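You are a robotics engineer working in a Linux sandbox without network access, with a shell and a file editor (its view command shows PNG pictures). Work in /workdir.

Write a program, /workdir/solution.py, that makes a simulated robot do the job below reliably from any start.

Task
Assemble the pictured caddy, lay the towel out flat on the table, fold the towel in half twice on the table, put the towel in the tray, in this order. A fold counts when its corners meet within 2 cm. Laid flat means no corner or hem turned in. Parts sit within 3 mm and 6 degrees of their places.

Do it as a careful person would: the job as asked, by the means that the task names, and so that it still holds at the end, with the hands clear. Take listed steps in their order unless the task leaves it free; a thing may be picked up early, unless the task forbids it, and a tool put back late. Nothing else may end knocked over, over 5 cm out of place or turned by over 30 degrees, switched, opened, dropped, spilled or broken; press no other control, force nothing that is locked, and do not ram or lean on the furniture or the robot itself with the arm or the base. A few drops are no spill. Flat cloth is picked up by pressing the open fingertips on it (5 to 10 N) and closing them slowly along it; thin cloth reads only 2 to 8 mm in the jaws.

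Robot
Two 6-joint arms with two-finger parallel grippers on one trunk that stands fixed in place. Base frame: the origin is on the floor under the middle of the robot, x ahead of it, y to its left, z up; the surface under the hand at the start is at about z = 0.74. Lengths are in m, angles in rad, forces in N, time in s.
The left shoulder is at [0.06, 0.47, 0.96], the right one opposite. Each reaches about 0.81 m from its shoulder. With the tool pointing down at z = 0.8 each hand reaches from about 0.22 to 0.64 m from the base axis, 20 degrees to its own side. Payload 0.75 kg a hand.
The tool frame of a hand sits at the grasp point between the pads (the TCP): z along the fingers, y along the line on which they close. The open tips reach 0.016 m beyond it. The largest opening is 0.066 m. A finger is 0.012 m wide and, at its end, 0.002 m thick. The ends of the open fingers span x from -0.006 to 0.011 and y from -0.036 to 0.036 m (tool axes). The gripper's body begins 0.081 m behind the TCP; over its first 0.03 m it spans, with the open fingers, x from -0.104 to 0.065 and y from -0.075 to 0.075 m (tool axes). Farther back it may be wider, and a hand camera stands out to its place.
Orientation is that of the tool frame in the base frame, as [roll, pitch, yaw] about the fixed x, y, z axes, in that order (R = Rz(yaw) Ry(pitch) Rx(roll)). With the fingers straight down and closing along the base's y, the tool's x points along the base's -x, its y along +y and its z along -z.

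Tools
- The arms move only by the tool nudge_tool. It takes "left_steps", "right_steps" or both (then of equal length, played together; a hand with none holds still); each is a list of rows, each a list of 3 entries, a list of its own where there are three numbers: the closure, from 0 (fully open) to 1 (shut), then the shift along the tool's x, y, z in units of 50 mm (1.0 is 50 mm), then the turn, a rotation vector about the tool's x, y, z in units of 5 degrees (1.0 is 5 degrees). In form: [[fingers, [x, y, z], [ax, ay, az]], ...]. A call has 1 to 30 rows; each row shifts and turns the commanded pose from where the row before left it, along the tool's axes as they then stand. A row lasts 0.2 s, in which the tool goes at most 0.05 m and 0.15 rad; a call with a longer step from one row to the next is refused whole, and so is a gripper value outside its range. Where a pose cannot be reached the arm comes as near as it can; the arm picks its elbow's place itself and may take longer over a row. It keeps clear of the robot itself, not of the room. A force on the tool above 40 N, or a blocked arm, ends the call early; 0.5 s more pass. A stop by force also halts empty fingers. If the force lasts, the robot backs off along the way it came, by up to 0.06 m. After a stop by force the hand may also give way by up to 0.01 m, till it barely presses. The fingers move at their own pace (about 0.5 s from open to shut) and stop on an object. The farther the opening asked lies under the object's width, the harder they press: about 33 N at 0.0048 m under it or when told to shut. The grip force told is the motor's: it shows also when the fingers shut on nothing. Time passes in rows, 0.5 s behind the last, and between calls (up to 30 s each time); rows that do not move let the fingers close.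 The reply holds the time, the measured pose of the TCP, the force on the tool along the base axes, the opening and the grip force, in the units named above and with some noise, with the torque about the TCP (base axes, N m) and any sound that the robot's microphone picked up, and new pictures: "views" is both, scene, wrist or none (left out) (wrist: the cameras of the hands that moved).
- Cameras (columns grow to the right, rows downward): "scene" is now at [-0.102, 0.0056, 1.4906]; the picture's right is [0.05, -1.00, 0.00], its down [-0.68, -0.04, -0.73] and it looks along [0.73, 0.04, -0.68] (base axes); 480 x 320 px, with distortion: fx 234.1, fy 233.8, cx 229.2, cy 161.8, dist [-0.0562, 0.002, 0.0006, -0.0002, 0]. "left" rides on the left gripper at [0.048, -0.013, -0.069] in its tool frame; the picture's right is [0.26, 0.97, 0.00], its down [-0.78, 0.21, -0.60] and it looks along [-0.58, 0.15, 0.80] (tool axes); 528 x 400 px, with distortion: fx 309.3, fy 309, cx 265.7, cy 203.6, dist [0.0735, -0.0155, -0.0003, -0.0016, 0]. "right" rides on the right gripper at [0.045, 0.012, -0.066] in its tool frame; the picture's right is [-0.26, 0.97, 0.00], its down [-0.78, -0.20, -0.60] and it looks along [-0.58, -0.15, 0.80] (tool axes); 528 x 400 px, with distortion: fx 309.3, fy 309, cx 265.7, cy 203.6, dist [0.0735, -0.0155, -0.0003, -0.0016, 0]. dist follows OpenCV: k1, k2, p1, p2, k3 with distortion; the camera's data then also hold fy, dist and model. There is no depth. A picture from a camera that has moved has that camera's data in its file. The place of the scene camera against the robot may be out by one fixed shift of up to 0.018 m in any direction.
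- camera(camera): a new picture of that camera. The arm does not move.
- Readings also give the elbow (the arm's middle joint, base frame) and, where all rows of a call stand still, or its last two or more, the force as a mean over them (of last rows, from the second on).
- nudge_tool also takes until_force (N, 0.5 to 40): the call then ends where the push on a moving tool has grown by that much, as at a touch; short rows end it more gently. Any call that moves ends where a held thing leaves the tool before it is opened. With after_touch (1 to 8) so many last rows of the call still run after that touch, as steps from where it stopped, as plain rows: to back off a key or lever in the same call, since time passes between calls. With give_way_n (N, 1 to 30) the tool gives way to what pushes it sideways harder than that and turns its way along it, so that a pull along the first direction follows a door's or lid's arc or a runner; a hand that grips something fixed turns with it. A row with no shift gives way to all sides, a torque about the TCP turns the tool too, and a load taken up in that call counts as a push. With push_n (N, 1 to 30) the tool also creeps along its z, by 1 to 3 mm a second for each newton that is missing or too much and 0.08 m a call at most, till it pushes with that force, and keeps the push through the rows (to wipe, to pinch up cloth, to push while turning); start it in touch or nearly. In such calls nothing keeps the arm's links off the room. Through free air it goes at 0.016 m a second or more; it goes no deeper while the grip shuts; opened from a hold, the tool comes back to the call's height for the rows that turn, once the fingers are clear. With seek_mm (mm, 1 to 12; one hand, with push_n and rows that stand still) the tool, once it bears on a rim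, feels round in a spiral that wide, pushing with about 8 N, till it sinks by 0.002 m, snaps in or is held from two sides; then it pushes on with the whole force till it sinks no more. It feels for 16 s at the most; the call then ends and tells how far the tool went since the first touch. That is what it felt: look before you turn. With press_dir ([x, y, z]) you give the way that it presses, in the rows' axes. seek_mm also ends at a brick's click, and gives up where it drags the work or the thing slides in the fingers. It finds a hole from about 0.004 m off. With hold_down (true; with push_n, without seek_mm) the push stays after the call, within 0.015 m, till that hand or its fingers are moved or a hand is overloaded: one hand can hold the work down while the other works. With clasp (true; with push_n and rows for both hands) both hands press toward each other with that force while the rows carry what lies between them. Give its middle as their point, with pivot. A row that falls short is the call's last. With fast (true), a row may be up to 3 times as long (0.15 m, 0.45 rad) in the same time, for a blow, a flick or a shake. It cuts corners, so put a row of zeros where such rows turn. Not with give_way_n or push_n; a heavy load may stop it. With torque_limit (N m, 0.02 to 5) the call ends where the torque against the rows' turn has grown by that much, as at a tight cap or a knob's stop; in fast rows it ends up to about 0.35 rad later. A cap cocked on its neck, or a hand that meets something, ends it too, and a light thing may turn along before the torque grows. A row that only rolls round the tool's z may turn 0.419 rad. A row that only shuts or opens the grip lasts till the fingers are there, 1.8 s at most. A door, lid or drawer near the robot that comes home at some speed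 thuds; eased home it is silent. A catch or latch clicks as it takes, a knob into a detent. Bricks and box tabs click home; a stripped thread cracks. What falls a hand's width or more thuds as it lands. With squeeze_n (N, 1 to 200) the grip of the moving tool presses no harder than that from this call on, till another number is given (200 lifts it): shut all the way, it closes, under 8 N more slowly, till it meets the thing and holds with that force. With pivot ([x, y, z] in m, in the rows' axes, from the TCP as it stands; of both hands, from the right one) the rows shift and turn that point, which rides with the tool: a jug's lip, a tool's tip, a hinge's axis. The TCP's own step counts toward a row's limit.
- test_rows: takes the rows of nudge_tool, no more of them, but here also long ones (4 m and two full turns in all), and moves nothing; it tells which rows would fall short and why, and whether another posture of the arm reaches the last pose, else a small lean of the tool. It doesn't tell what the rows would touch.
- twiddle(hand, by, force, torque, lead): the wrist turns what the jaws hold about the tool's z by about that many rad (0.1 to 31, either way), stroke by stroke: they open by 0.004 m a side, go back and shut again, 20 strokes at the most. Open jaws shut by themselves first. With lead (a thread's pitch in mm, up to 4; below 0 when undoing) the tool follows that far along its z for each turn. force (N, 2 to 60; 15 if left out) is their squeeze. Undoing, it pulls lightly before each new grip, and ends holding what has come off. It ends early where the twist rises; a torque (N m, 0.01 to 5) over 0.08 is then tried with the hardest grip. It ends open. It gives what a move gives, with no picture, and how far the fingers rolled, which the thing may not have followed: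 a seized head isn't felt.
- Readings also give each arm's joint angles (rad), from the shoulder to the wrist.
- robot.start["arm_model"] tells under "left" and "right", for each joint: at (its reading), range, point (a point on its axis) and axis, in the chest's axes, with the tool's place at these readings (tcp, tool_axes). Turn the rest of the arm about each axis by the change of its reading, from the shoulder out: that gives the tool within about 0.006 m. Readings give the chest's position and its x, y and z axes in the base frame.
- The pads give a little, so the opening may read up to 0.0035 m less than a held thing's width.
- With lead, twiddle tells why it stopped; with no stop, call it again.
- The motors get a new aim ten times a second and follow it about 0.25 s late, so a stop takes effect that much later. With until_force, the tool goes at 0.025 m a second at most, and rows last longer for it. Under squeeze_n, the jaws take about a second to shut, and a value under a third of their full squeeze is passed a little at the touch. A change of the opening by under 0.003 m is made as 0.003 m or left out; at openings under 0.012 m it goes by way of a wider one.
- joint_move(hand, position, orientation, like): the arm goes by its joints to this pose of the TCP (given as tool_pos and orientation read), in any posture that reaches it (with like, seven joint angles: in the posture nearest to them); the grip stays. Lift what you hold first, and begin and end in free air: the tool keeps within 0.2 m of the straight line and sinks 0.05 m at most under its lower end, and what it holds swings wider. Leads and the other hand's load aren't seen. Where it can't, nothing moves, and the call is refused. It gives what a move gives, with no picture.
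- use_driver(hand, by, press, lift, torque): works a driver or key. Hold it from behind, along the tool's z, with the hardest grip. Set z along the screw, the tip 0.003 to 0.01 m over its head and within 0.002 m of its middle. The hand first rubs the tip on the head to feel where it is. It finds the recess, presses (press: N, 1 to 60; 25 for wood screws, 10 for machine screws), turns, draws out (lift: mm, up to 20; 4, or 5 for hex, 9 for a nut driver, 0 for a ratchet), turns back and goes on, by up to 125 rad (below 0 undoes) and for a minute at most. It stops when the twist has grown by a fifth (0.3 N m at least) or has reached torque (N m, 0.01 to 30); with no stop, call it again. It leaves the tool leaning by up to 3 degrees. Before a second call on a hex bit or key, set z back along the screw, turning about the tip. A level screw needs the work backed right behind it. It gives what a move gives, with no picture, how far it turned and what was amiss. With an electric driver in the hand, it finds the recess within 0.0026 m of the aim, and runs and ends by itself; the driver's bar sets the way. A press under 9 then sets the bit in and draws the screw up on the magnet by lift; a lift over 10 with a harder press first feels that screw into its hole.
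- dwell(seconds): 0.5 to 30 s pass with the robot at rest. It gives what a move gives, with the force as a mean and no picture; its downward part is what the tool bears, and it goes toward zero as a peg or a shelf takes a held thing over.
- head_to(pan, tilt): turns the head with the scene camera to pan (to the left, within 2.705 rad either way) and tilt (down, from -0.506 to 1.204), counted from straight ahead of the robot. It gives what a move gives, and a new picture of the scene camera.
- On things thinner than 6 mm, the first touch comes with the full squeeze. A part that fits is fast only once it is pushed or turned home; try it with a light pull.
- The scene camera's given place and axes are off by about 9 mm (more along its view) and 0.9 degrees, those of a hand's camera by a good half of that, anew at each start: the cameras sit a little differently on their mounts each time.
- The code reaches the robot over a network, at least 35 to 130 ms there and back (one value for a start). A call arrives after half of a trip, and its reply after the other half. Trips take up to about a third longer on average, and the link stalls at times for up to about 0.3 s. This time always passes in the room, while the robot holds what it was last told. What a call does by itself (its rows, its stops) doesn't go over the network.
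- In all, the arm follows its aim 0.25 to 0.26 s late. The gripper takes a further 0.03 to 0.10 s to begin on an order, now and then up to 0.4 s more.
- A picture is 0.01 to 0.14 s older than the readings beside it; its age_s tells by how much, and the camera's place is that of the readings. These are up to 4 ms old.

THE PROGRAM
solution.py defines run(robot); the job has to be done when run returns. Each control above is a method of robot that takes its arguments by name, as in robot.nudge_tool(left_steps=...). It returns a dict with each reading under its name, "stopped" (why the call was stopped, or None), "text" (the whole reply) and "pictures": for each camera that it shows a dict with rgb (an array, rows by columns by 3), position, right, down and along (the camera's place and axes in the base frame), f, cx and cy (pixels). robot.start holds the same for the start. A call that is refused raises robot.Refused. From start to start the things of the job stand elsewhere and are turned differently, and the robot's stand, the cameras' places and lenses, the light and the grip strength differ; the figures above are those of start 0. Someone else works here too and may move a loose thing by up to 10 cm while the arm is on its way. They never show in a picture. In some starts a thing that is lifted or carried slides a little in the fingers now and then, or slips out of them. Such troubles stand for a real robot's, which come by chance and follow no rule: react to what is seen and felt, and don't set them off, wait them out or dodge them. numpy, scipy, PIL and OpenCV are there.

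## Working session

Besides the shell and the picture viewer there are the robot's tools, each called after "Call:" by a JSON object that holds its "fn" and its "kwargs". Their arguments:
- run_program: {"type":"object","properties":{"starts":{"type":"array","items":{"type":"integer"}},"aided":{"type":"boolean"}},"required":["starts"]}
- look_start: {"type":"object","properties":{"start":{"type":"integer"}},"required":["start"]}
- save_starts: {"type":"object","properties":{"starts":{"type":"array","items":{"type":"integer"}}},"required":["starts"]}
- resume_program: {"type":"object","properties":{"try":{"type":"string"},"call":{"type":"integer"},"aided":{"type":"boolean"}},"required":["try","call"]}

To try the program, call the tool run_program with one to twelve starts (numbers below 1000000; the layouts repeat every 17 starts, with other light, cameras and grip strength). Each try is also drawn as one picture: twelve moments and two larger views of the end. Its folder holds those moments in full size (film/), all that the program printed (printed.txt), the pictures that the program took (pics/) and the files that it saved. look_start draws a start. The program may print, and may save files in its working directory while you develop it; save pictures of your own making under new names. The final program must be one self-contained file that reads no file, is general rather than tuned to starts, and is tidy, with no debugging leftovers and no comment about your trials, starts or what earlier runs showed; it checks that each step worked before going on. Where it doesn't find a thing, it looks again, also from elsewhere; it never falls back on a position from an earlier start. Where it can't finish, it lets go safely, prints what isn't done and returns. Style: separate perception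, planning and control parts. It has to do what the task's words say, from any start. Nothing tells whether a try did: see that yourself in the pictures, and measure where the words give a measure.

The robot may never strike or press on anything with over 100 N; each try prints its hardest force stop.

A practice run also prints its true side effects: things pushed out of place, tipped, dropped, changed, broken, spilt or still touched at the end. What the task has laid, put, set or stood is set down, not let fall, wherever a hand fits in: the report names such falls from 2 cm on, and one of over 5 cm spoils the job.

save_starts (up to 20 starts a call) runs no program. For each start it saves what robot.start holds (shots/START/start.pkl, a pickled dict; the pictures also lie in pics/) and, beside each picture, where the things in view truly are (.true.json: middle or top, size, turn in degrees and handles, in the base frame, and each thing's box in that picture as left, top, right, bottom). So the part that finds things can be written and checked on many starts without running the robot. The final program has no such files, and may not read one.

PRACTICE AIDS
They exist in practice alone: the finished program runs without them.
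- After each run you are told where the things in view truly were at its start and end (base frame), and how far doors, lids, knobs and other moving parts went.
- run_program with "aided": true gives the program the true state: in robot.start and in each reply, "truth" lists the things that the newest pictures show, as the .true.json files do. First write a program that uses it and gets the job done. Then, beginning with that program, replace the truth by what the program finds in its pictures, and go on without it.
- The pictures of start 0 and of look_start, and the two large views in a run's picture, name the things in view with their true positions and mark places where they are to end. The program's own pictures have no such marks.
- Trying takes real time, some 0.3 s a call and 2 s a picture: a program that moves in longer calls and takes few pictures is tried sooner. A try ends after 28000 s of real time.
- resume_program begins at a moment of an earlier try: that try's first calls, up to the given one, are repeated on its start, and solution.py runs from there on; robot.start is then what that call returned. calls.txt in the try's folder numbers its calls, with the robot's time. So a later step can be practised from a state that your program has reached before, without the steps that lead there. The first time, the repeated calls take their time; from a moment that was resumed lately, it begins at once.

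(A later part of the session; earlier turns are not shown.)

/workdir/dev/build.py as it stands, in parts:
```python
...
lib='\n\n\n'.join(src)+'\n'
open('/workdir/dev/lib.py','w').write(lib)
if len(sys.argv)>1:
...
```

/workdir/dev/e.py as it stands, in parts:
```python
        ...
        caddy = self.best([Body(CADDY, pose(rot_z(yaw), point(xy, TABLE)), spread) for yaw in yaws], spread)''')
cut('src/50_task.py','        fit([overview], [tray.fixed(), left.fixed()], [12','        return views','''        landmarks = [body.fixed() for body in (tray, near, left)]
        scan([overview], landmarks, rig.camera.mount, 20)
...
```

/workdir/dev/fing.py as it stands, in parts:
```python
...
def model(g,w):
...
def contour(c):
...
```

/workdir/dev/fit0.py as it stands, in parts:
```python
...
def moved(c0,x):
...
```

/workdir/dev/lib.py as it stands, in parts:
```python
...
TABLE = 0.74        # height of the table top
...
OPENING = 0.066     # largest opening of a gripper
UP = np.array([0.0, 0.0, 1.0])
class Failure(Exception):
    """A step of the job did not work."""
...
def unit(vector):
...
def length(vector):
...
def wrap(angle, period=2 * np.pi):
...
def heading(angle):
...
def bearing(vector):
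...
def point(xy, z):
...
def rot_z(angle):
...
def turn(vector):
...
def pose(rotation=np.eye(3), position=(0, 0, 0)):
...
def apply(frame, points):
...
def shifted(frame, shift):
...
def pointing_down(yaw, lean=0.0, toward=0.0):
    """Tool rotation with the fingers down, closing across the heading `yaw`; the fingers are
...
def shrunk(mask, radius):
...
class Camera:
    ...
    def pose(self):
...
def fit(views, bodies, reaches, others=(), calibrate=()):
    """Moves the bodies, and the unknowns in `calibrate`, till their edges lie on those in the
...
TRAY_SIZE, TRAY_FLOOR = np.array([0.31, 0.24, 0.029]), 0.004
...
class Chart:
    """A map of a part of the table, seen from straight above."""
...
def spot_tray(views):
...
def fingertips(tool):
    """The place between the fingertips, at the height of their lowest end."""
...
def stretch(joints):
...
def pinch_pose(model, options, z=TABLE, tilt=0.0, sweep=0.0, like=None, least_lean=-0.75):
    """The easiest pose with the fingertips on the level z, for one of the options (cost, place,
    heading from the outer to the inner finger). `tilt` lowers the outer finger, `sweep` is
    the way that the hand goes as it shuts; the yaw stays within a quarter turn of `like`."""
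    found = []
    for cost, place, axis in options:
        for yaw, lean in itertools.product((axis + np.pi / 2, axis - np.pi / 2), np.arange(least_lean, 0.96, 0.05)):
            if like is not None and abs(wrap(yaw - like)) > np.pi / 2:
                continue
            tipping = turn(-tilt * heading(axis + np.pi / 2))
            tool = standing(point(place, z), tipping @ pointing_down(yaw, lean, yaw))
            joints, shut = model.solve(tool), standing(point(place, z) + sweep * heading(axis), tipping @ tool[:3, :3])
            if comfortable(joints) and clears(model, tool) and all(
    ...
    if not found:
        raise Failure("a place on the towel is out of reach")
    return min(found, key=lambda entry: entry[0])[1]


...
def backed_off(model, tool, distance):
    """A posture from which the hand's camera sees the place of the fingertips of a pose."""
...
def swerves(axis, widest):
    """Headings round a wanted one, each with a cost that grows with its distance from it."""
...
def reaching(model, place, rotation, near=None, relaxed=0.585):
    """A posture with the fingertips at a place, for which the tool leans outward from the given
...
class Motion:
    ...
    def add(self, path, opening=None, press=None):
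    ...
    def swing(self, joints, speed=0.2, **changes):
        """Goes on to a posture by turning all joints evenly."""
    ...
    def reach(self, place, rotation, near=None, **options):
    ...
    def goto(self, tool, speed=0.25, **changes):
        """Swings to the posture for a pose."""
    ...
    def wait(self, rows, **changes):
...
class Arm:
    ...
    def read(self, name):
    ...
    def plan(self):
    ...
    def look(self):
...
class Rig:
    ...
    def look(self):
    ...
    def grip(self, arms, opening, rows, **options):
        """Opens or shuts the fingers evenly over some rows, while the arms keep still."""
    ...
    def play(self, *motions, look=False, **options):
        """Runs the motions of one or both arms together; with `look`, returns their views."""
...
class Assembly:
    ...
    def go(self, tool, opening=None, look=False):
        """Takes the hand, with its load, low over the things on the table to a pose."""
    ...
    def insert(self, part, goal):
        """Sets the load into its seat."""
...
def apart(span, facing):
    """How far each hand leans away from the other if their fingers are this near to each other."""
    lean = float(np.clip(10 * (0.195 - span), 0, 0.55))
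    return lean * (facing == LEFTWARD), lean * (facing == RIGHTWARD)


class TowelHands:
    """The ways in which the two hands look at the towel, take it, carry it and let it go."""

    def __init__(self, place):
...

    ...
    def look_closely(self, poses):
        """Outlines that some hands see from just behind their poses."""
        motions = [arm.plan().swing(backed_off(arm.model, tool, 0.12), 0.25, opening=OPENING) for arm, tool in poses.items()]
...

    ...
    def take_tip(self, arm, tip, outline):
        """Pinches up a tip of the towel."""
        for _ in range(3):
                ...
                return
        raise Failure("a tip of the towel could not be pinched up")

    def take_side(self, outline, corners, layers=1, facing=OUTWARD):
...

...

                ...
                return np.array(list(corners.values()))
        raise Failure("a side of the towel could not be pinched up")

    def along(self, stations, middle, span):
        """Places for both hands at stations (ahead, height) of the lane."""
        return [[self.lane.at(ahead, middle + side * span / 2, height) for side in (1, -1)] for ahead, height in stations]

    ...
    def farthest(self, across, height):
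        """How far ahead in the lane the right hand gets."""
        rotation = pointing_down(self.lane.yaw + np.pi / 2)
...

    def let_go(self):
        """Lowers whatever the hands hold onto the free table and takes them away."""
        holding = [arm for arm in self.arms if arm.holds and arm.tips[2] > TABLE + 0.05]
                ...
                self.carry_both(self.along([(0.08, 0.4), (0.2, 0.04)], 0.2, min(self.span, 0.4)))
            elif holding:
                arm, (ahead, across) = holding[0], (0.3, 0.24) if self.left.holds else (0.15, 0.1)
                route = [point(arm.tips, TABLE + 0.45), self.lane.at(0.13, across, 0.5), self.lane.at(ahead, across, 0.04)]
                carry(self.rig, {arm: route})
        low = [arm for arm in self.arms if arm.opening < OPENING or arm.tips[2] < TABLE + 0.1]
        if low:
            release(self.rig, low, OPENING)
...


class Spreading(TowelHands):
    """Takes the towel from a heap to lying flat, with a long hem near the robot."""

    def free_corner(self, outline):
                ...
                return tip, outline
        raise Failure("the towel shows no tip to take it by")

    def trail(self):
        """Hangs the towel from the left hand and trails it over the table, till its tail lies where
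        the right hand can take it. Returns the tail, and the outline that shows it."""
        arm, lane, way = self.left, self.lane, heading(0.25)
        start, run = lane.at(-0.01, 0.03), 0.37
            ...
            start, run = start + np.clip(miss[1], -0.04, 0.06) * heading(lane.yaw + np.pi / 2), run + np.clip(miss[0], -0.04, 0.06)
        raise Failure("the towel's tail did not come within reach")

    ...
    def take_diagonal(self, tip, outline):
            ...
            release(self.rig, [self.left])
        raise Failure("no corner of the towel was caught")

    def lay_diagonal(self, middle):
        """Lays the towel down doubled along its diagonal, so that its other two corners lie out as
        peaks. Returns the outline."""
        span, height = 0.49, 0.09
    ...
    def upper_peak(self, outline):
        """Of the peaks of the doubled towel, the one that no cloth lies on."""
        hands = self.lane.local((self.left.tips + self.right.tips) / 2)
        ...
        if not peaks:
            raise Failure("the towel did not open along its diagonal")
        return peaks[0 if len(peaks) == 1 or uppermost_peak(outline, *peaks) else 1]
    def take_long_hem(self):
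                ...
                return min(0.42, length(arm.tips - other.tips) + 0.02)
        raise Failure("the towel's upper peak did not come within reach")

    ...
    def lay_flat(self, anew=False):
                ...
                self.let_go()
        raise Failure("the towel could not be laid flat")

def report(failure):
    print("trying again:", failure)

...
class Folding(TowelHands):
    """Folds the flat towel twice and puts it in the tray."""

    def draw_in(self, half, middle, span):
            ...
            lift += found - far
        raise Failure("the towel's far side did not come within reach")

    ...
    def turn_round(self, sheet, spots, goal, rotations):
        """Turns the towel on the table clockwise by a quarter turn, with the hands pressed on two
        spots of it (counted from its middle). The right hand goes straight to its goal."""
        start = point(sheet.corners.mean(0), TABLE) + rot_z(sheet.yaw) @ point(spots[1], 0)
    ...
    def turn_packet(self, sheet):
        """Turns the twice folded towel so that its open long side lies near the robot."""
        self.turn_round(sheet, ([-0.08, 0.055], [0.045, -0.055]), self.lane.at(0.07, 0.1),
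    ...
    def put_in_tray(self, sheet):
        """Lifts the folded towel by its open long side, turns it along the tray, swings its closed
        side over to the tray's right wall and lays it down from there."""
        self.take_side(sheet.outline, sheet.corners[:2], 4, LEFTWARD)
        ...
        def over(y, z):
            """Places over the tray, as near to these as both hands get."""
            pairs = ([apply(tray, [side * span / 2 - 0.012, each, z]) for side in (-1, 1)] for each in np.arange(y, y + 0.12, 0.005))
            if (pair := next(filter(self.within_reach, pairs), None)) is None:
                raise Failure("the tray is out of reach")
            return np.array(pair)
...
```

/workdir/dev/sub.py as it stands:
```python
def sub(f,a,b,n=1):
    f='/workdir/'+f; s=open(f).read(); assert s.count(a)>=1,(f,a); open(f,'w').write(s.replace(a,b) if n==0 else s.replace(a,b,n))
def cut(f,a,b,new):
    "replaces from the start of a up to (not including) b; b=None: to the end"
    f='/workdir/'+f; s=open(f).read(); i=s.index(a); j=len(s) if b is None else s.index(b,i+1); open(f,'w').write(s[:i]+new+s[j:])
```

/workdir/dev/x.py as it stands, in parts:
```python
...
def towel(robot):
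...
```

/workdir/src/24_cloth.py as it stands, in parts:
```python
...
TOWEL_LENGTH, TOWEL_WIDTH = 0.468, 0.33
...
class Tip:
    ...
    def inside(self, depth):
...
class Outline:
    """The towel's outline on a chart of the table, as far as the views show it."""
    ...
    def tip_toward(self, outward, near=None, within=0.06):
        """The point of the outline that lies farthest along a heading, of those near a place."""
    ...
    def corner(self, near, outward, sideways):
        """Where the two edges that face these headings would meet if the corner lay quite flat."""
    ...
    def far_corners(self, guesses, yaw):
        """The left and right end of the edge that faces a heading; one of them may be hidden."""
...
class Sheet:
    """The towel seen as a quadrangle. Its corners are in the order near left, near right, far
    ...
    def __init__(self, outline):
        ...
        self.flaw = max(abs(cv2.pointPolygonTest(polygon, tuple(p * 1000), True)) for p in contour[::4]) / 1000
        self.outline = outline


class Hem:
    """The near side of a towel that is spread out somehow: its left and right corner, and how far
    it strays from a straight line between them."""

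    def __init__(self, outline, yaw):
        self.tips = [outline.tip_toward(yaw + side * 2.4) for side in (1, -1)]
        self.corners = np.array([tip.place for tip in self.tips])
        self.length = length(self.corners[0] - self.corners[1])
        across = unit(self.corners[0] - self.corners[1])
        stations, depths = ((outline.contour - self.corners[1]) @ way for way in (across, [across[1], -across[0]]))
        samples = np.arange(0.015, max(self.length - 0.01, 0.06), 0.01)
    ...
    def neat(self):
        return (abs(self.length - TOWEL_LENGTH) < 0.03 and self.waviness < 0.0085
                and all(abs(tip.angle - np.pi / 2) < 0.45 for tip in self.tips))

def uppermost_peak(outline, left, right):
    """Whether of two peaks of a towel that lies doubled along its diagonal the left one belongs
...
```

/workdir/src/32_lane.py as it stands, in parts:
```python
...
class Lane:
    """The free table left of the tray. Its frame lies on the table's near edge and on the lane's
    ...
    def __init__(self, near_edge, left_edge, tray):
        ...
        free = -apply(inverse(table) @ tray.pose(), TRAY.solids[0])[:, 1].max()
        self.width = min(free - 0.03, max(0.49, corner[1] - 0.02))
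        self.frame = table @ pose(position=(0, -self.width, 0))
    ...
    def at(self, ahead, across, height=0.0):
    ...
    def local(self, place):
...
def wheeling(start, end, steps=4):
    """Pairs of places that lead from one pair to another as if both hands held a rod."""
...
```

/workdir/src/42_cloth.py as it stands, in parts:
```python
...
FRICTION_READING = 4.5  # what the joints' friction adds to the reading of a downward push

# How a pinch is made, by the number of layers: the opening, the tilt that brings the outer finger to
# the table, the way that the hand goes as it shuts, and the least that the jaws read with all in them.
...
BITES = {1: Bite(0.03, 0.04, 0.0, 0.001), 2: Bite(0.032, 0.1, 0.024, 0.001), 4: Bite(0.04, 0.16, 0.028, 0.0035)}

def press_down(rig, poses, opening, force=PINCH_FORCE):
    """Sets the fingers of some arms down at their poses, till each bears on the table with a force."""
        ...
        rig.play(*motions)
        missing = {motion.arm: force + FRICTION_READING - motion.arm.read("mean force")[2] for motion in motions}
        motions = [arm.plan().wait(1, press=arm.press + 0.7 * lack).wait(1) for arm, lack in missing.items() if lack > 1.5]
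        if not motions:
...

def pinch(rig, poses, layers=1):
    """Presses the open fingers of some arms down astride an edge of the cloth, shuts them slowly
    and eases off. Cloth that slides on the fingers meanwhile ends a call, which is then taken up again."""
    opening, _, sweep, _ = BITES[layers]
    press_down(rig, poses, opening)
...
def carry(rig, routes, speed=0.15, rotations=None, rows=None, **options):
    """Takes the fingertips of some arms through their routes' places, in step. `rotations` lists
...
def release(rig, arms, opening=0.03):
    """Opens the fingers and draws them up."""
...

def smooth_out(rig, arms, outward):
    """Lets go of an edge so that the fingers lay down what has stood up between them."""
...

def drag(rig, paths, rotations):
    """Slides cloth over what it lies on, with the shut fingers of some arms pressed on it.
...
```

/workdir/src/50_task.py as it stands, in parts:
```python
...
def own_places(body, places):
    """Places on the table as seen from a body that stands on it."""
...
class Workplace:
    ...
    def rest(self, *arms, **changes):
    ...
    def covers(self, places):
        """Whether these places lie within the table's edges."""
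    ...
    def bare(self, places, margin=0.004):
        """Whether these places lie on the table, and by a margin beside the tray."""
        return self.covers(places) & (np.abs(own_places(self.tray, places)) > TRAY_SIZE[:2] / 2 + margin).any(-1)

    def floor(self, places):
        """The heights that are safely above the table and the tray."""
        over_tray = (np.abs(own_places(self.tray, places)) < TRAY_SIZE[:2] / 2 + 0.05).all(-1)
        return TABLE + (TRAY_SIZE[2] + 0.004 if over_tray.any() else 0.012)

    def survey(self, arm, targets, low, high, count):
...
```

```bash
cd /workdir; cp -r src /workdir/dev/src_0400; cat > /tmp/e1.py <<'E'
import sys; sys.path.insert(0,'/workdir/dev')
from sub import *
f='src/42_cloth.py'
cut(f,'# How a pinch is made','def press_down','''# How a pinch at an edge is made: the opening, how far the outer finger stands on the cloth, the tilt
# that lowers that finger, the way that the hand goes as it shuts, and the least that the jaws then read.
Bite = collections.namedtuple("Bite", "opening outer tilt sweep thinnest")
PLEAT = Bite(0.03, 0.005, 0.0, 0.0, 0.001)
DEEP_PLEAT = Bite(0.04, 0.012, 0.0, 0.0, 0.001)
ONE_EDGE = Bite(0.03, -0.006, 0.02, 0.0, 0.001)
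TWO_EDGES = Bite(0.032, -0.006, 0.1, 0.024, 0.001)
FOUR_EDGES = Bite(0.04, -0.006, 0.16, 0.028, 0.0035)


''')
sub(f,'''        missing = {motion.arm: force + FRICTION_READING - motion.arm.read("mean force")[2] for motion in motions}
''','''        readings = {motion.arm: motion.arm.read("mean force") for motion in motions}
        missing = {arm: force + FRICTION_READING - push[2] for arm, push in readings.items() if length(push) < 20}
''')
sub(f,'def pinch(rig, poses, layers=1):','def pinch(rig, poses, bite):')
sub(f,'opening, _, sweep, _ = BITES[layers]','opening, sweep = bite.opening, bite.sweep')
cut(f,'def smooth_out','def drag','''def smooth_out(rig, arms, outward, level):
    """Lets go of an edge, wipes what has stood up between the fingers outward and pats it down on a level."""
    rig.grip(arms, 0.014, 1)
    motions = []
    for arm in arms:
        start, rotation = point(arm.tips, level + 0.005), arm.tool[:3, :3]
        places = (start + way * outward for way in (0.025, 0.018, 0.01))
        end = next((place for place in places if reaching(arm.model, place, rotation) is not None), start)
        motions.append(arm.plan().carry(start, 1, rotation).carry(end, 3, rotation).carry(point(end, level), 1, rotation)
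                       .wait(1, press=4).wait(1).wait(1, press=0).carry(start + 0.06 * UP, 2, rotation))
        motions[-1].steps[-2:-2] = []
    with contextlib.suppress(Stopped):
        rig.play(*motions)


''')
sub(f,'''.wait(1, press=0).carry(start + 0.06 * UP, 2, rotation))
        motions[-1].steps[-2:-2] = []
''','''.wait(1, press=0).carry(end + 0.05 * UP, 2, rotation))
''')
f='src/32_lane.py'
sub(f,'max(0.49, corner[1] - 0.02)','max(0.505, corner[1] - 0.02)')
f='src/50_task.py'
sub(f,'''    def floor(self, places):''','''    def in_tray(self, places, margin=0.0):
        return (np.abs(own_places(self.tray, places)) < TRAY_SIZE[:2] / 2 - margin).all(-1)

    def floor(self, places):''')
sub(f,'''        return self.covers(places) & (np.abs(own_places(self.tray, places)) > TRAY_SIZE[:2] / 2 + margin).any(-1)''','''        return self.covers(places) & ~self.in_tray(places, -margin)''')
sub(f,'''        over_tray = (np.abs(own_places(self.tray, places)) < TRAY_SIZE[:2] / 2 + 0.05).all(-1)
        return TABLE + (TRAY_SIZE[2] + 0.004 if over_tray.any() else 0.012)
''','''        return TABLE + (TRAY_SIZE[2] + 0.004 if self.in_tray(places, -0.05).any() else 0.012)

    def follow_tray(self, view):
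        """Finds the tray anew if a view shows that it has been moved."""
        with contextlib.suppress(Failure):
            tray = spot_tray([view])
            fit([view], [tray], [8, 5, 3, 2])
            if tray.support > 0.6 and (length(tray.place - self.tray.place) > 0.008 or abs(wrap(tray.yaw - self.tray.yaw)) > 0.05):
                self.tray = tray
''')
E
python3 /tmp/e1.py; cat > src/54_towel.py <<'E'
# ======================================================================================
# The task: the towel
# ======================================================================================

ROUNDS = 30
INSET = 0.017  # how far from its end a hem is pinched
HANG = 0.3     # how far the towel hangs down from a long hem

# The yaws of the left and the right hand on a hem, by the way that their cameras face. A hand is
# slimmer on its camera's side: it can lean farther that way, and come nearer to the other hand.
OUTWARD, RIGHTWARD, LEFTWARD = (-np.pi / 2, np.pi / 2), (np.pi / 2, np.pi / 2), (-np.pi / 2, -np.pi / 2)


def apart(span, facing):
    """How far each hand leans away from the other if their fingers are this near to each other."""
    lean = float(np.clip(10 * (0.195 - span), 0, 0.55))
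    return lean * (facing == LEFTWARD), lean * (facing == RIGHTWARD)


def feasible(plan, *arguments):
    """Whether a planning function finds what it is asked for."""
    with contextlib.suppress(Failure):
        return plan(*arguments) is not None
    return False


def report(failure):
    print("trying again:", failure)


class TowelHands:
    """The ways in which the two hands look at the towel, take it, carry it and let it go."""

    def __init__(self, place):
        self.place, self.rig = place, place.rig
        self.arms = self.left, self.right = place.rig.left, place.rig.right
        self.lane = Lane(place.near_edge, place.left_edge, place.tray)
        self.facing = OUTWARD

    @property
    def span(self):
        return length(self.left.tips - self.right.tips)

    def outline(self):
        return Outline([self.rig.look()], self.lane.chart, self.place)

    def survey(self):
        """Takes the arms out of the way and looks at the towel and the tray."""
        self.place.rest(*self.arms)
        view = self.rig.look()
        self.place.follow_tray(view)
        self.lane = Lane(self.place.near_edge, self.place.left_edge, self.place.tray)
        return Outline([view], self.lane.chart, self.place)

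    def close_up(self, view, place):
        return Outline([view], Chart(place - 0.12, place + 0.12, 0.001), self.place)

    def look_closely(self, poses):
        """Outlines that some hands see from just behind their poses."""
        motions = [arm.plan().swing(backed_off(arm.model, tool, 0.12), 0.25, opening=OPENING) for arm, tool in poses.items()]
        return [self.close_up(view, fingertips(tool)) for view, tool in zip(self.rig.play(*motions, look=True), poses.values())]

    def edge_pinch(self, arm, outline, inner, axis, widest, bite, **limits):
        """The pose for a bite at the cloth's edge, on a line through `inner`."""
        options = []
        for cost, way in swerves(axis, widest):
            fingers = outline.border(inner, way) + np.outer([bite.outer, bite.outer + bite.opening], heading(way)[:2])
            if self.place.bare(fingers, 0.018).all():
                options.append((cost, fingers.mean(0), way))
        return pinch_pose(arm.model, options, TABLE + 0.0005 + 0.04 * bite.sweep, bite.tilt, bite.sweep, **limits)

    def tip_pinch(self, arm, tip, outline, bite=PLEAT):
        return self.edge_pinch(arm, outline, tip.inside(0.024), tip.inward, 1.5, bite)

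    def take_tip(self, arm, tip, outline):
        """Pinches up a tip of the towel."""
        for bite in (PLEAT, PLEAT, DEEP_PLEAT):
            outline, = self.look_closely({arm: self.tip_pinch(arm, tip, outline)})
            tip = outline.tip_toward(tip.inward + np.pi, tip.place, 0.05)
            pinch(self.rig, {arm: self.tip_pinch(arm, tip, outline, bite)}, bite)
            if arm.holds:
                return
        raise Failure("a tip of the towel could not be pinched up")

    def side_pinch(self, arm, outline, corners, bite):
        """The pose for a bite at this arm's end of the side between a left and a right corner."""
        index, yaw = self.arms.index(arm), bearing(corners[0] - corners[1]) - np.pi / 2
        inset = INSET + 0.008 * (bite.sweep > 0 and arm is self.right)
        inner = corners[index] + INSET * heading(yaw)[:2] + inset * unit(corners[1 - index] - corners[index])
        lean = apart(length(corners[0] - corners[1]) - 2 * INSET, self.facing)[index]
        return self.edge_pinch(arm, outline, inner, yaw, 0.6, bite, like=yaw + self.facing[index], least_lean=lean or -0.75)

    def slide_corner(self, arm, corner):
        """Slides the near corner that an arm cannot take toward a place where it can."""
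        ahead, across = self.lane.local(corner)
        widest, inward = (self.lane.width - 0.035, -0.035) if arm is self.left else (max(across - 0.03, 0.0), 0.035)
        shift = np.clip([np.clip(ahead, 0.04, 0.07) - ahead, np.clip(across, 0.0, widest) - across], -0.07, 0.07)
        path = [self.lane.at(*([ahead + 0.035, across + inward] + share * shift), 0.003) for share in np.linspace(0, 1, 5)]
        drag(self.rig, {self.left: path}, {self.left: pointing_down(-0.6)})

    def near_side(self, outline, bite):
        """The near corners of the towel, once both can be taken, and the outline that shows them."""
        for _ in range(4):
            corners = Hem(outline, self.lane.yaw).corners
            awkward = [(arm, corner) for arm, corner in zip(self.arms, corners)
                       if self.lane.local(corner)[0] < 0.014 or not feasible(self.side_pinch, arm, outline, corners, bite)]
            if not awkward:
                return corners, outline
            self.slide_corner(*awkward[0])
            outline = self.survey()
        raise Failure("the towel's near side did not come within reach")

    def take_side(self, outline, bites, facing=OUTWARD):
        """Pinches up the near side of the towel at both its corners, trying the bites in turn.
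        Returns where the corners lay, and how much cloth each hand has taken."""
        self.facing, taken = facing, np.zeros(2)
        corners, outline = self.near_side(outline, bites[0])
        outlines, yaw = dict.fromkeys(self.arms, outline), bearing(corners[0] - corners[1]) - np.pi / 2
        for bite in bites:
            arms = [arm for arm in self.arms if not arm.holds]
            outlines.update(zip(arms, self.look_closely({arm: self.side_pinch(arm, outlines[arm], corners, bite) for arm in arms})))
            for index in map(self.arms.index, arms):
                corners[index] = outlines[self.arms[index]].corner(corners[index], yaw + np.pi, yaw + np.pi * (0.5 - index))
                taken[index] = bite.outer + bite.opening
            pinch(self.rig, {arm: self.side_pinch(arm, outlines[arm], corners, bite) for arm in arms}, bite)
            missed = [arm for arm in self.arms if arm.width < bite.thinnest]
            if not missed:
                return corners, taken
            smooth_out(self.rig, missed, -heading(yaw), TABLE + 0.002)
        raise Failure("a side of the towel could not be pinched up")

    def along(self, stations, middle, span):
        """Places for both hands at stations (ahead, height) of the lane."""
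        return [[self.lane.at(ahead, middle + side * span / 2, height) for side in (1, -1)] for ahead, height in stations]

    def landing(self, pair):
        """The rotations with which the hands set a side down on a pair of places, with level fingertips."""
        yaws, rotations = bearing(pair[0] - pair[1]) - np.pi / 2 + np.array(self.facing), {}
        for arm, place, yaw, lean in zip(self.arms, pair, yaws, apart(self.span, self.facing)):
            ways = [(cost, place, way) for cost, way in swerves(yaw + np.pi / 2, 0.7)]
            rotations[arm] = pinch_pose(arm.model, ways, place[2], like=yaw, least_lean=lean or -0.75)[:3, :3]
        return rotations

    def carry_both(self, pairs, speed=0.15, first=None, last=None, **options):
        """Carries a side of the towel through pairs of places for the left and the right hand. The
        hands' rotations at the first and the last of them may be given."""
        routes, rotations = dict(zip(self.arms, zip(*pairs))), {}
        for arm, facing, lean in zip(self.arms, self.facing, apart(self.span, self.facing)):
            yaws = [bearing(a - b) - np.pi / 2 + facing for a, b in pairs]
            rotations[arm] = [pointing_down(yaw, lean, yaw) for yaw in yaws]
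            for index, given in ((0, first), (-1, last)):
                if given:
                    rotations[arm][index] = given[arm]
        return carry(self.rig, routes, speed, rotations, **options)

    def farthest(self, across, height):
        """How far ahead in the lane the right hand gets."""
        rotation = pointing_down(self.lane.yaw + np.pi / 2)
        for ahead in np.arange(0.34, 0.1, -0.005):
            joints = reaching(self.right.model, self.lane.at(ahead, across, height), rotation)
            if joints is not None and stretch(joints) < 0.593:
                return ahead
        return 0.1

    def lay_down(self, arm):
        """Trails what hangs from one hand onto the lane, so that its tail lies near the robot."""
        stations = ((0.07, 0.2, 0.47), (0.36, 0.26, 0.03)) if arm is self.left else ((0.06, 0.03, 0.55), (0.08, 0.09, 0.05))
        carry(self.rig, {arm: [point(arm.tips, TABLE + stations[0][2])] + [self.lane.at(*station) for station in stations]})
        release(self.rig, [arm], OPENING)

    def let_go(self):
        """Lowers whatever the hands hold onto the free table and takes them away."""
        holding = [arm for arm in self.arms if arm.holds and arm.tips[2] > TABLE + 0.05]
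        with contextlib.suppress(Failure):
            if len(holding) == 2:
                self.carry_both(self.along([(0.08, 0.36), (0.2, 0.04)], min(self.span / 2 + 0.02, 0.22), min(self.span, 0.4)))
            elif holding:
                release(self.rig, [arm for arm in self.arms if arm.holds and arm not in holding] or holding[:0], OPENING)
                self.lay_down(holding[0])
        low = [arm for arm in self.arms if arm.opening < OPENING or arm.tips[2] < TABLE + 0.1]
        if low:
            with contextlib.suppress(Failure):
                release(self.rig, low, OPENING)
        self.place.rest(*self.arms)


class Spreading(TowelHands):
    """Takes the towel from a heap to lying flat, with a long hem near the robot."""

    def fetch(self, outline):
        """Pinches the towel up wherever a hand gets at it, and lays it down in the lane."""
        places = outline.chart.xy[shrunk(outline.mask, 9)][::20]
        places = places[self.place.bare(places, 0.04) | self.place.in_tray(places, 0.04)]
        for arm in self.arms:
            for place in sorted(places, key=lambda place: length(place - arm.model.shoulder[:2, 3]))[:12]:
                ways = [(0, place, way) for way in (0, np.pi / 2)]
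                if feasible(pinch_pose, arm.model, ways, level := TABLE + 0.001 + 0.004 * self.place.in_tray(place)):
                    tool = pinch_pose(arm.model, ways, level)
                    self.rig.play(arm.plan().goto(shifted(tool, 0.04 * UP)))
                    pinch(self.rig, {arm: tool}, DEEP_PLEAT)
                    return self.lay_down(arm)
        raise Failure("the towel is out of reach")

    def free_corner(self, outline):
        """The tip that looks most like a corner of the towel, and the outline that shows it. If
        the towel is spread out, its near corners are the ones to trust."""
        middle, views = point(outline.contour.mean(0), TABLE), [self.rig.look()]
        with contextlib.suppress(Failure):
            views += self.place.survey(self.left, [middle], middle + [-0.1, -0.05, 0.36], middle + [0.03, 0.08, 0.42], 2)
        outline, spread = Outline(views, self.lane.chart, self.place), outline.area > 0.55 * TOWEL_LENGTH * TOWEL_WIDTH
        tips = sorted(outline.tips(0.04, 2.6), key=lambda tip: abs(tip.angle - np.pi / 2) + 150 * tip.roughness
                      - 15 * length(tip.place - middle[:2]) + 6 * spread * tip.place[0])
        for tip in tips:
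            if feasible(self.tip_pinch, self.left, tip, outline):
                return tip, outline
        raise Failure("the towel shows no tip to take it by")

    def trail(self):
        """Hangs the towel from the left hand and trails it over the table, till its tail lies where
        the right hand can take it. Returns the tail and the outline that shows it, or None if the
        towel hangs too short for the hand to hold a corner."""
        arm, lane, way = self.left, self.lane, heading(0.25)
        start, run = lane.at(0.01, 0.04), 0.34
        rotation = pointing_down(bearing(way) - np.pi / 2)
        for _ in range(4):
            carry(self.rig, {arm: [arm.tips + 0.12 * UP]}, 0.2, {arm: [arm.tool[:3, :3]]})
            self.rig.play(arm.plan().swing(arm.plan().reach(lane.at(0.1, 0.2, 0.58), rotation), 0.25).wait(2))
            carry(self.rig, {arm: [start + 0.58 * UP]}, 0.12, {arm: [rotation]})
            carry(self.rig, {arm: [start + ahead * way + height * UP for ahead, height in ((0.04, 0.54), (0.19, 0.42), (run, 0.35))]})
            outline = self.outline()
            tail = outline.tip_toward(bearing(-way))
            if length(tail.place - arm.tips[:2]) < 0.205:
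                return None
            if feasible(self.tip_pinch, self.right, tail, outline):
                return tail, outline
            miss = [0.08, 0.05] - lane.local(tail.place)
            start, run = start + np.clip(miss[1], -0.04, 0.06) * heading(lane.yaw + np.pi / 2), run + np.clip(miss[0], -0.04, 0.06)
        raise Failure("the towel's tail did not come within reach")

    def take_diagonal(self, tip, outline):
        """Takes one corner with the left hand and the opposite one with the right. The lowest
        point of a hanging towel is always a corner."""
        for _ in range(3):
            self.take_tip(self.left, tip, outline)
            if tail := self.trail():
                return self.take_tip(self.right, *tail)
            self.lay_down(self.left)
            outline = self.survey()
            tip = outline.tip_toward(self.lane.yaw + np.pi)
        raise Failure("no corner of the towel was caught")

    def lay_diagonal(self, middle):
        """Lays the towel down doubled along its diagonal, so that its other two corners lie out as
        peaks. Returns the outline."""
        span, height = 0.48, 0.09
        far = min(0.28, self.farthest(middle - span / 2, height) - 0.03)
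        self.carry_both(self.along([(0.12, 0.3), (0.0, 0.31), (0.1, 0.25), (far - 0.07, 0.17), (far, height)], middle, span))
        outline = self.outline()
        lack = 0.035 - self.lane.local(outline.tip_toward(self.lane.yaw + np.pi).place)[0]
        if lack > 0.01:
            self.carry_both(self.along([(far, height + 1.3 * lack), (far, height)], middle, span))
            outline = self.outline()
        return outline

    def upper_peak(self, outline):
        """Of the peaks of the doubled towel, the one that no cloth lies on."""
        hands = self.lane.local((self.left.tips + self.right.tips) / 2)
        peaks = [tip for tip in outline.tips(0.07, 2.2) if np.cos(tip.inward - self.lane.yaw) > 0.4
                 and self.lane.local(tip.place)[0] < hands[0] - 0.07 and abs(self.lane.local(tip.place)[1] - hands[1]) < 0.21]
        peaks = sorted(sorted(peaks, key=lambda tip: tip.place[0])[:2], key=lambda tip: -tip.place[1])
        if not peaks:
            raise Failure("the towel did not open along its diagonal")
        return peaks[0 if len(peaks) == 1 or uppermost_peak(outline, *peaks) else 1]

    def take_long_hem(self):
        """From the diagonal to a long hem: the hand that is nearer to the upper peak lets go and takes that."""
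        self.facing = OUTWARD
        self.carry_both([[self.lane.at(0.2, 0.33, 0.4), self.lane.at(0.06, -0.01, 0.26)]], 0.2)
        middle = np.clip(0.25 - self.lane.frame[1, 3], 0.15, 0.2)
        for shift in (0.0, 0.04):
            outline = self.lay_diagonal(middle - shift)
            hem = Hem(outline, self.lane.yaw)
            if hem.length > 0.42 and self.lane.local(hem.corners.mean(0))[0] < 0.13:
                return
            peak = self.upper_peak(outline)
            arm = min(self.arms, key=lambda arm: length(arm.tips[:2] - peak.place))
            if feasible(self.tip_pinch, arm, peak, outline):
                ahead, across = self.lane.local(arm.tips)
                carry(self.rig, {arm: [self.lane.at(ahead - 0.04, np.clip(across, 0.0, 0.41), 0.03)]})
                release(self.rig, [arm])
                return self.take_tip(arm, peak, outline)
        raise Failure("the towel's upper peak did not come within reach")

    def hang(self):
        """Lifts the towel by the hem that is held and parts the hands till that is taut. Returns
        the span at which to carry it."""
        span = min(self.span, TOWEL_LENGTH - 2 * INSET - 0.01)
        above = self.along([(0.12, HANG + 0.04)], TOWEL_LENGTH / 2, span)[0]
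        lifted = [point(arm.tips + 0.3 * (place - arm.tips), TABLE + 0.16) for arm, place in zip(self.arms, above)]
        self.carry_both([lifted, above], 0.2)
        widest = self.lane.at(0.12, TOWEL_LENGTH / 2 - span / 2 + TOWEL_LENGTH - 0.025, HANG + 0.04)
        with contextlib.suppress(Stopped):
            carry(self.rig, {self.left: [widest]}, 0.025, {self.left: [self.left.tool[:3, :3]]}, until_force=12)
        return max(span, min(self.span - 0.005, TOWEL_LENGTH - 2 * INSET - 0.002))

    def swing_out(self, span, start, way, then):
        """Swings the hanging towel from a station by some way, lands its free hem beyond that and
        goes back to another station."""
        end, height = start + way, HANG + 0.035
        self.carry_both(self.along([(start, height)], TOWEL_LENGTH / 2, span), 0.12)
        stations = [(start, height), (end, height), (end, height - 0.01), (end - 0.2 * way, height - 0.07), then]
        self.carry_both(self.along(stations, TOWEL_LENGTH / 2, span), rows=(4, 2, 1, 1, 3), fast=True)

    def turn_hem_in(self, span):
        """Lays the hanging towel down so that its free hem lies near the robot."""
        middle = TOWEL_LENGTH / 2
        far = min(0.26, self.farthest(middle - span / 2, 0.05))
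        if SWING_IN:
            self.swing_out(span, min(0.3, self.farthest(middle - span / 2, HANG + 0.035)), -0.15, (far - 0.01, 0.14))
            self.carry_both(self.along([(far, 0.14), (far, 0.05)], middle, span))
        else:
            self.carry_both(self.along([(0.04, HANG + 0.06)], middle, span), 0.2)
            self.carry_both(self.along([(0.05, HANG + 0.01), (0.13, 0.25), (far, 0.14), (far, 0.05)], middle, span))
        release(self.rig, self.arms)

    def fling_flat(self, span):
        """Lands the free hem of the hanging towel far away and draws the towel flat toward the robot."""
        middle = TOWEL_LENGTH / 2
        self.swing_out(span, min(0.33, self.farthest(middle - span / 2, HANG + 0.035)) - 0.19, 0.19, (0.2, 0.15))
        pairs = self.along([(0.095, 0.035), (0.07, 0.005)], middle, span)
        self.carry_both(pairs, 0.12, last=self.landing(pairs[-1]))
        smooth_out(self.rig, self.arms, -heading(self.lane.yaw), TABLE + 0.001)

    def lay_flat(self, anew=False):
        """Works on the towel till it lies flat; returns its outline. A fling smooths all but the hem
        that is held, so a faulty near hem is first turned away from the robot."""
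        moves, mishaps = [], 0
        for _ in range(ROUNDS):
            try:
                outline = self.survey()
                if Sheet(outline).flat:
                    return outline
                hem = Hem(outline, self.lane.yaw)
                spread = outline.area > (0.33 if hem.neat else 0.45) * TOWEL_LENGTH * TOWEL_WIDTH and 0.36 < hem.length < 0.51
                if mishaps % 3 == 2 or self.place.in_tray(outline.contour).mean() > 0.3:
                    self.fetch(outline)
                elif anew or not spread or mishaps or moves.count("turn") == 3 or len(moves) == 7:
                    anew, moves = False, []
                    self.take_diagonal(*self.free_corner(outline))
                    self.take_long_hem()
                    self.turn_hem_in(self.hang())
                else:
                    moves.append("fling" if hem.neat and moves[-2:] != ["fling"] * 2 else "turn")
                    self.take_side(outline, (PLEAT, PLEAT, DEEP_PLEAT))
                    self.fling_flat(self.hang()) if moves[-1] == "fling" else self.turn_hem_in(self.hang())
                mishaps = 0
            except Failure as failure:
                report(failure)
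                self.let_go()
                mishaps += 1
        raise Failure("the towel could not be laid flat")


SWING_IN = True
FIRST_BITE = ONE_EDGE


class Folding(TowelHands):
    """Folds the flat towel twice and puts it in the tray."""

    def fold(self, outline, half, bites, facing, level):
        """Lays the near side on the far one. Lifting the near side first draws the far one to where
        the right hand reaches it."""
        corners, taken = self.take_side(outline, bites, facing)
        tips, width = np.array([arm.tips[:2] for arm in self.arms]), length(corners[0] - corners[1])
        insets = (tips - corners) @ unit(corners[0] - corners[1])
        middle, span = self.lane.local(tips.mean(0))[1], self.span - 0.002
        far = min(0.035 + half, self.farthest(middle - span / 2 + 0.01, 0.007))
        hands, lift = far - half - 0.02, 1.4 * half - taken.mean()
        self.carry_both(self.along([(hands, 0.4 * lift)], middle, span))
        for _ in range(4):
            self.carry_both(self.along([(hands, lift), (hands, half - 0.04)], middle, span))
            views = [self.rig.look()]
            self.carry_both(self.along([(far - 0.12, 0.075)], middle, span), 0.12)
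            guesses = np.array(self.along([(far, 0)], middle, width)[0])[:, :2]
            goals = Outline(views + [self.rig.look()], self.lane.chart, self.place).far_corners(guesses, self.lane.yaw)
            across = unit(goals[0] - goals[1])
            ahead = np.array([across[1], -across[0]])
            goals += np.outer(insets, across) - np.outer(taken, ahead)
            pairs = [[point(goal - back * ahead, level + height) for goal in goals] for back, height in ((0.025, 0.03), (0.0, 0.005))]
            if feasible(self.landing, pairs[-1]):
                self.carry_both(pairs, 0.1, last=self.landing(pairs[-1]))
                return smooth_out(self.rig, self.arms, point(ahead, 0), level)
            lift, middle = lift + 0.02, max(middle - 0.015, width / 2 - 0.015)
        raise Failure("the towel's far side did not come within reach")

    def fold_sheet(self, sheet):
        self.fold(sheet.outline, TOWEL_WIDTH / 2, (FIRST_BITE, FIRST_BITE, PLEAT), OUTWARD, TABLE + 0.002)

    def fold_strip(self, sheet):
        self.fold(sheet.outline, TOWEL_LENGTH / 2, [TWO_EDGES] * 3, RIGHTWARD, TABLE + 0.005)

    def turn_round(self, sheet, spots, goal, rotations, beyond=0.0):
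        """Turns the towel on the table clockwise by a quarter turn, with the hands pressed on two
        spots of it (counted from its middle). The right hand goes straight to its goal."""
        start = point(sheet.corners.mean(0), TABLE) + rot_z(sheet.yaw) @ point(spots[1], 0)
        shares = np.linspace(0, 1, 25)
        rights = [start + share * (goal - start) + 0.004 * UP for share in shares]
        yaws = sheet.yaw + shares * (self.lane.yaw - np.pi / 2 - beyond - sheet.yaw)
        levers = [rot_z(yaw) @ point(np.subtract(*spots), 0) for yaw in yaws]
        drag(self.rig, {self.left: np.add(rights, levers), self.right: rights}, dict(zip(self.arms, rotations)))

    def turn_strip(self, sheet):
        """Turns the once folded towel lengthwise. It ends as far ahead as the left hand can take
        its far end, and as far left as the right hand can fold it."""
        border = next((across for across in np.arange(0.16, 0.0, -0.01) if self.farthest(across + 0.03, 0.007) > 0.255), 0.0)
        spots, rotation = ([-0.015, 0.185], [0.035, -0.19]), pointing_down(-0.6)
        for ahead in np.arange(0.095, 0.04, -0.005):
            goal = self.lane.at(ahead, border + 0.047)
            joints = reaching(self.left.model, goal + rot_z(self.lane.yaw - np.pi / 2) @ point(np.subtract(*spots), 0), rotation)
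            if joints is not None and stretch(joints) < 0.596:
                break
        self.turn_round(sheet, spots, goal, (rotation, pointing_down(1.3)))

    def turn_packet(self, sheet):
        """Turns the twice folded towel so that its open long side lies near the robot."""
        self.turn_round(sheet, ([-0.08, 0.055], [0.045, -0.055]), self.lane.at(0.075, 0.1),
                        (pointing_down(1.3), pointing_down(1.3, 0.5, 1.3)), 0.08)

    def put_in_tray(self, sheet):
        """Lifts the folded towel by its open long side, turns it along the tray, swings its closed
        side over to the tray's right wall and lays it down from there."""
        self.take_side(sheet.outline, [FOUR_EDGES] * 3, LEFTWARD)
        tray, span, height = self.place.tray.pose(), self.span - 0.002, TOWEL_WIDTH / 2 + 0.03
        ahead, middle = self.lane.local((self.left.tips + self.right.tips) / 2)
        self.carry_both(self.along([(ahead + 0.025, 0.07), (ahead + 0.08, height)], middle, span), 0.1)

        def over(y, z):
            """Places over the tray, as near to these as both hands get."""
            pairs = ([apply(tray, [side * span / 2 - 0.012, each, z]) for side in (-1, 1)] for each in np.arange(y, y + 0.12, 0.005))
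            if (pair := next(filter(self.within_reach, pairs), None)) is None:
                raise Failure("the tray is out of reach")
            return np.array(pair)

        far = over(-0.05, height)
        start = far + 0.13 * tray[:3, 1]
        self.carry_both(wheeling([arm.tips for arm in self.arms], start))
        leaning = {arm: arm.model.tool(arm.plan().reach(place, pointing_down(self.place.tray.yaw)))[:3, :3]
                   for arm, place in zip(self.arms, (start + far) / 2)}
        self.carry_both([start], first=leaning)
        self.carry_both([start, far, over(-0.05, height - 0.065), over(0.02, 0.06)], rows=(3, 1, 1, 2), fast=True, first=leaning)
        self.carry_both([over(0.045, 0.03), over(0.06, 0.012)], 0.1)
        smooth_out(self.rig, self.arms, tray[:3, 1], TABLE + 0.009)

    def within_reach(self, pair):
        yaw = bearing(pair[0] - pair[1]) - np.pi / 2
        postures = [reaching(arm.model, place, pointing_down(yaw + facing)) for arm, place, facing in zip(self.arms, pair, self.facing)]
        return all(joints is not None and stretch(joints) < 0.59 and joints[4] > 0.3 for joints in postures)

    def advance(self, sheet, step, size):
        """Makes a step till the towel lies with a new size, as long as it keeps its old one otherwise."""
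        for _ in range(3):
            try:
                step(sheet)
            except Failure as failure:
                report(failure)
                self.let_go()
            before, sheet = sheet, Sheet(self.survey())
            if sheet.measures(*size):
                return sheet
            if not sheet.measures(*before.sides[:2]):
                break
        raise Failure("the towel does not lie as it should")

    def fold_twice(self, outline):
        """Returns the sheet of the folded towel, which lies ready to be lifted."""
        sheet, long, short = Sheet(outline), TOWEL_LENGTH, TOWEL_WIDTH / 2
        for step, size in ((self.fold_sheet, (long, short)), (self.turn_strip, (short, long)),
                           (self.fold_strip, (short, long / 2)), (self.turn_packet, (long / 2, short))):
            sheet = self.advance(sheet, step, size)
        return sheet
E
cat > /tmp/e2.py <<'E'
import sys; sys.path.insert(0,'/workdir/dev')
from sub import *
f='src/24_cloth.py'
sub(f,'''        self.outline = outline

''','''        self.outline = outline

    def measures(self, across, ahead, tolerance=0.028):
        """Whether it is a rectangle of about this size."""
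        return np.abs(self.sides - [across, ahead] * 2).max() < tolerance and self.flaw < tolerance

    @property
    def flat(self):
        """Whether it is the whole towel, with no corner or hem turned in."""
        return (self.measures(TOWEL_LENGTH, TOWEL_WIDTH, 0.019) and (self.sides > [TOWEL_LENGTH - 0.013, TOWEL_WIDTH - 0.013] * 2).all()
                and all(abs(tip.angle - np.pi / 2) < 0.45 and tip.bluntness < 0.0115 for tip in self.tips))

''')
sub(f,'''self.waviness < 0.0085
                and all(abs(tip.angle - np.pi / 2) < 0.45 for tip in self.tips))''','''self.waviness < 0.015
                and all(abs(tip.angle - np.pi / 2) < 0.55 for tip in self.tips))''')
f='src/54_towel.py'
sub(f,'''            elif holding:
                release(self.rig, [arm for arm in self.arms if arm.holds and arm not in holding] or holding[:0], OPENING)
                self.lay_down(holding[0])
''','''            elif holding:
                other, = set(self.arms) - set(holding)
                release(self.rig, [other], OPENING)
                self.place.rest(other)
                self.lay_down(holding[0])
''')
E
python3 /tmp/e2.py; cat dev/build.py
```

```text
# build.py final  -> solution.py from src/ ; build.py NAME -> library + dev/exp/NAME.py (dev wrapper)
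import sys,glob
src=[open(f).read().strip('\n') for f in sorted(glob.glob('/workdir/src/*.py'))]
lib='\n\n\n'.join(src)+'\n'
open('/workdir/dev/lib.py','w').write(lib)
if len(sys.argv)>1:
    if sys.argv[1]=='final': open('/workdir/solution.py','w').write(lib)
    else:
        open('/workdir/solution.py','w').write(lib+'\n\n'+open('/workdir/dev/wrap.py').read()+'\n'+open('/workdir/dev/tw.py').read()+'\n'+open('/workdir/dev/ex.py').read()+'\n'+open('/workdir/dev/cw.py').read()+'\n'+open(f'/workdir/dev/exp/{sys.argv[1]}.py').read())
```

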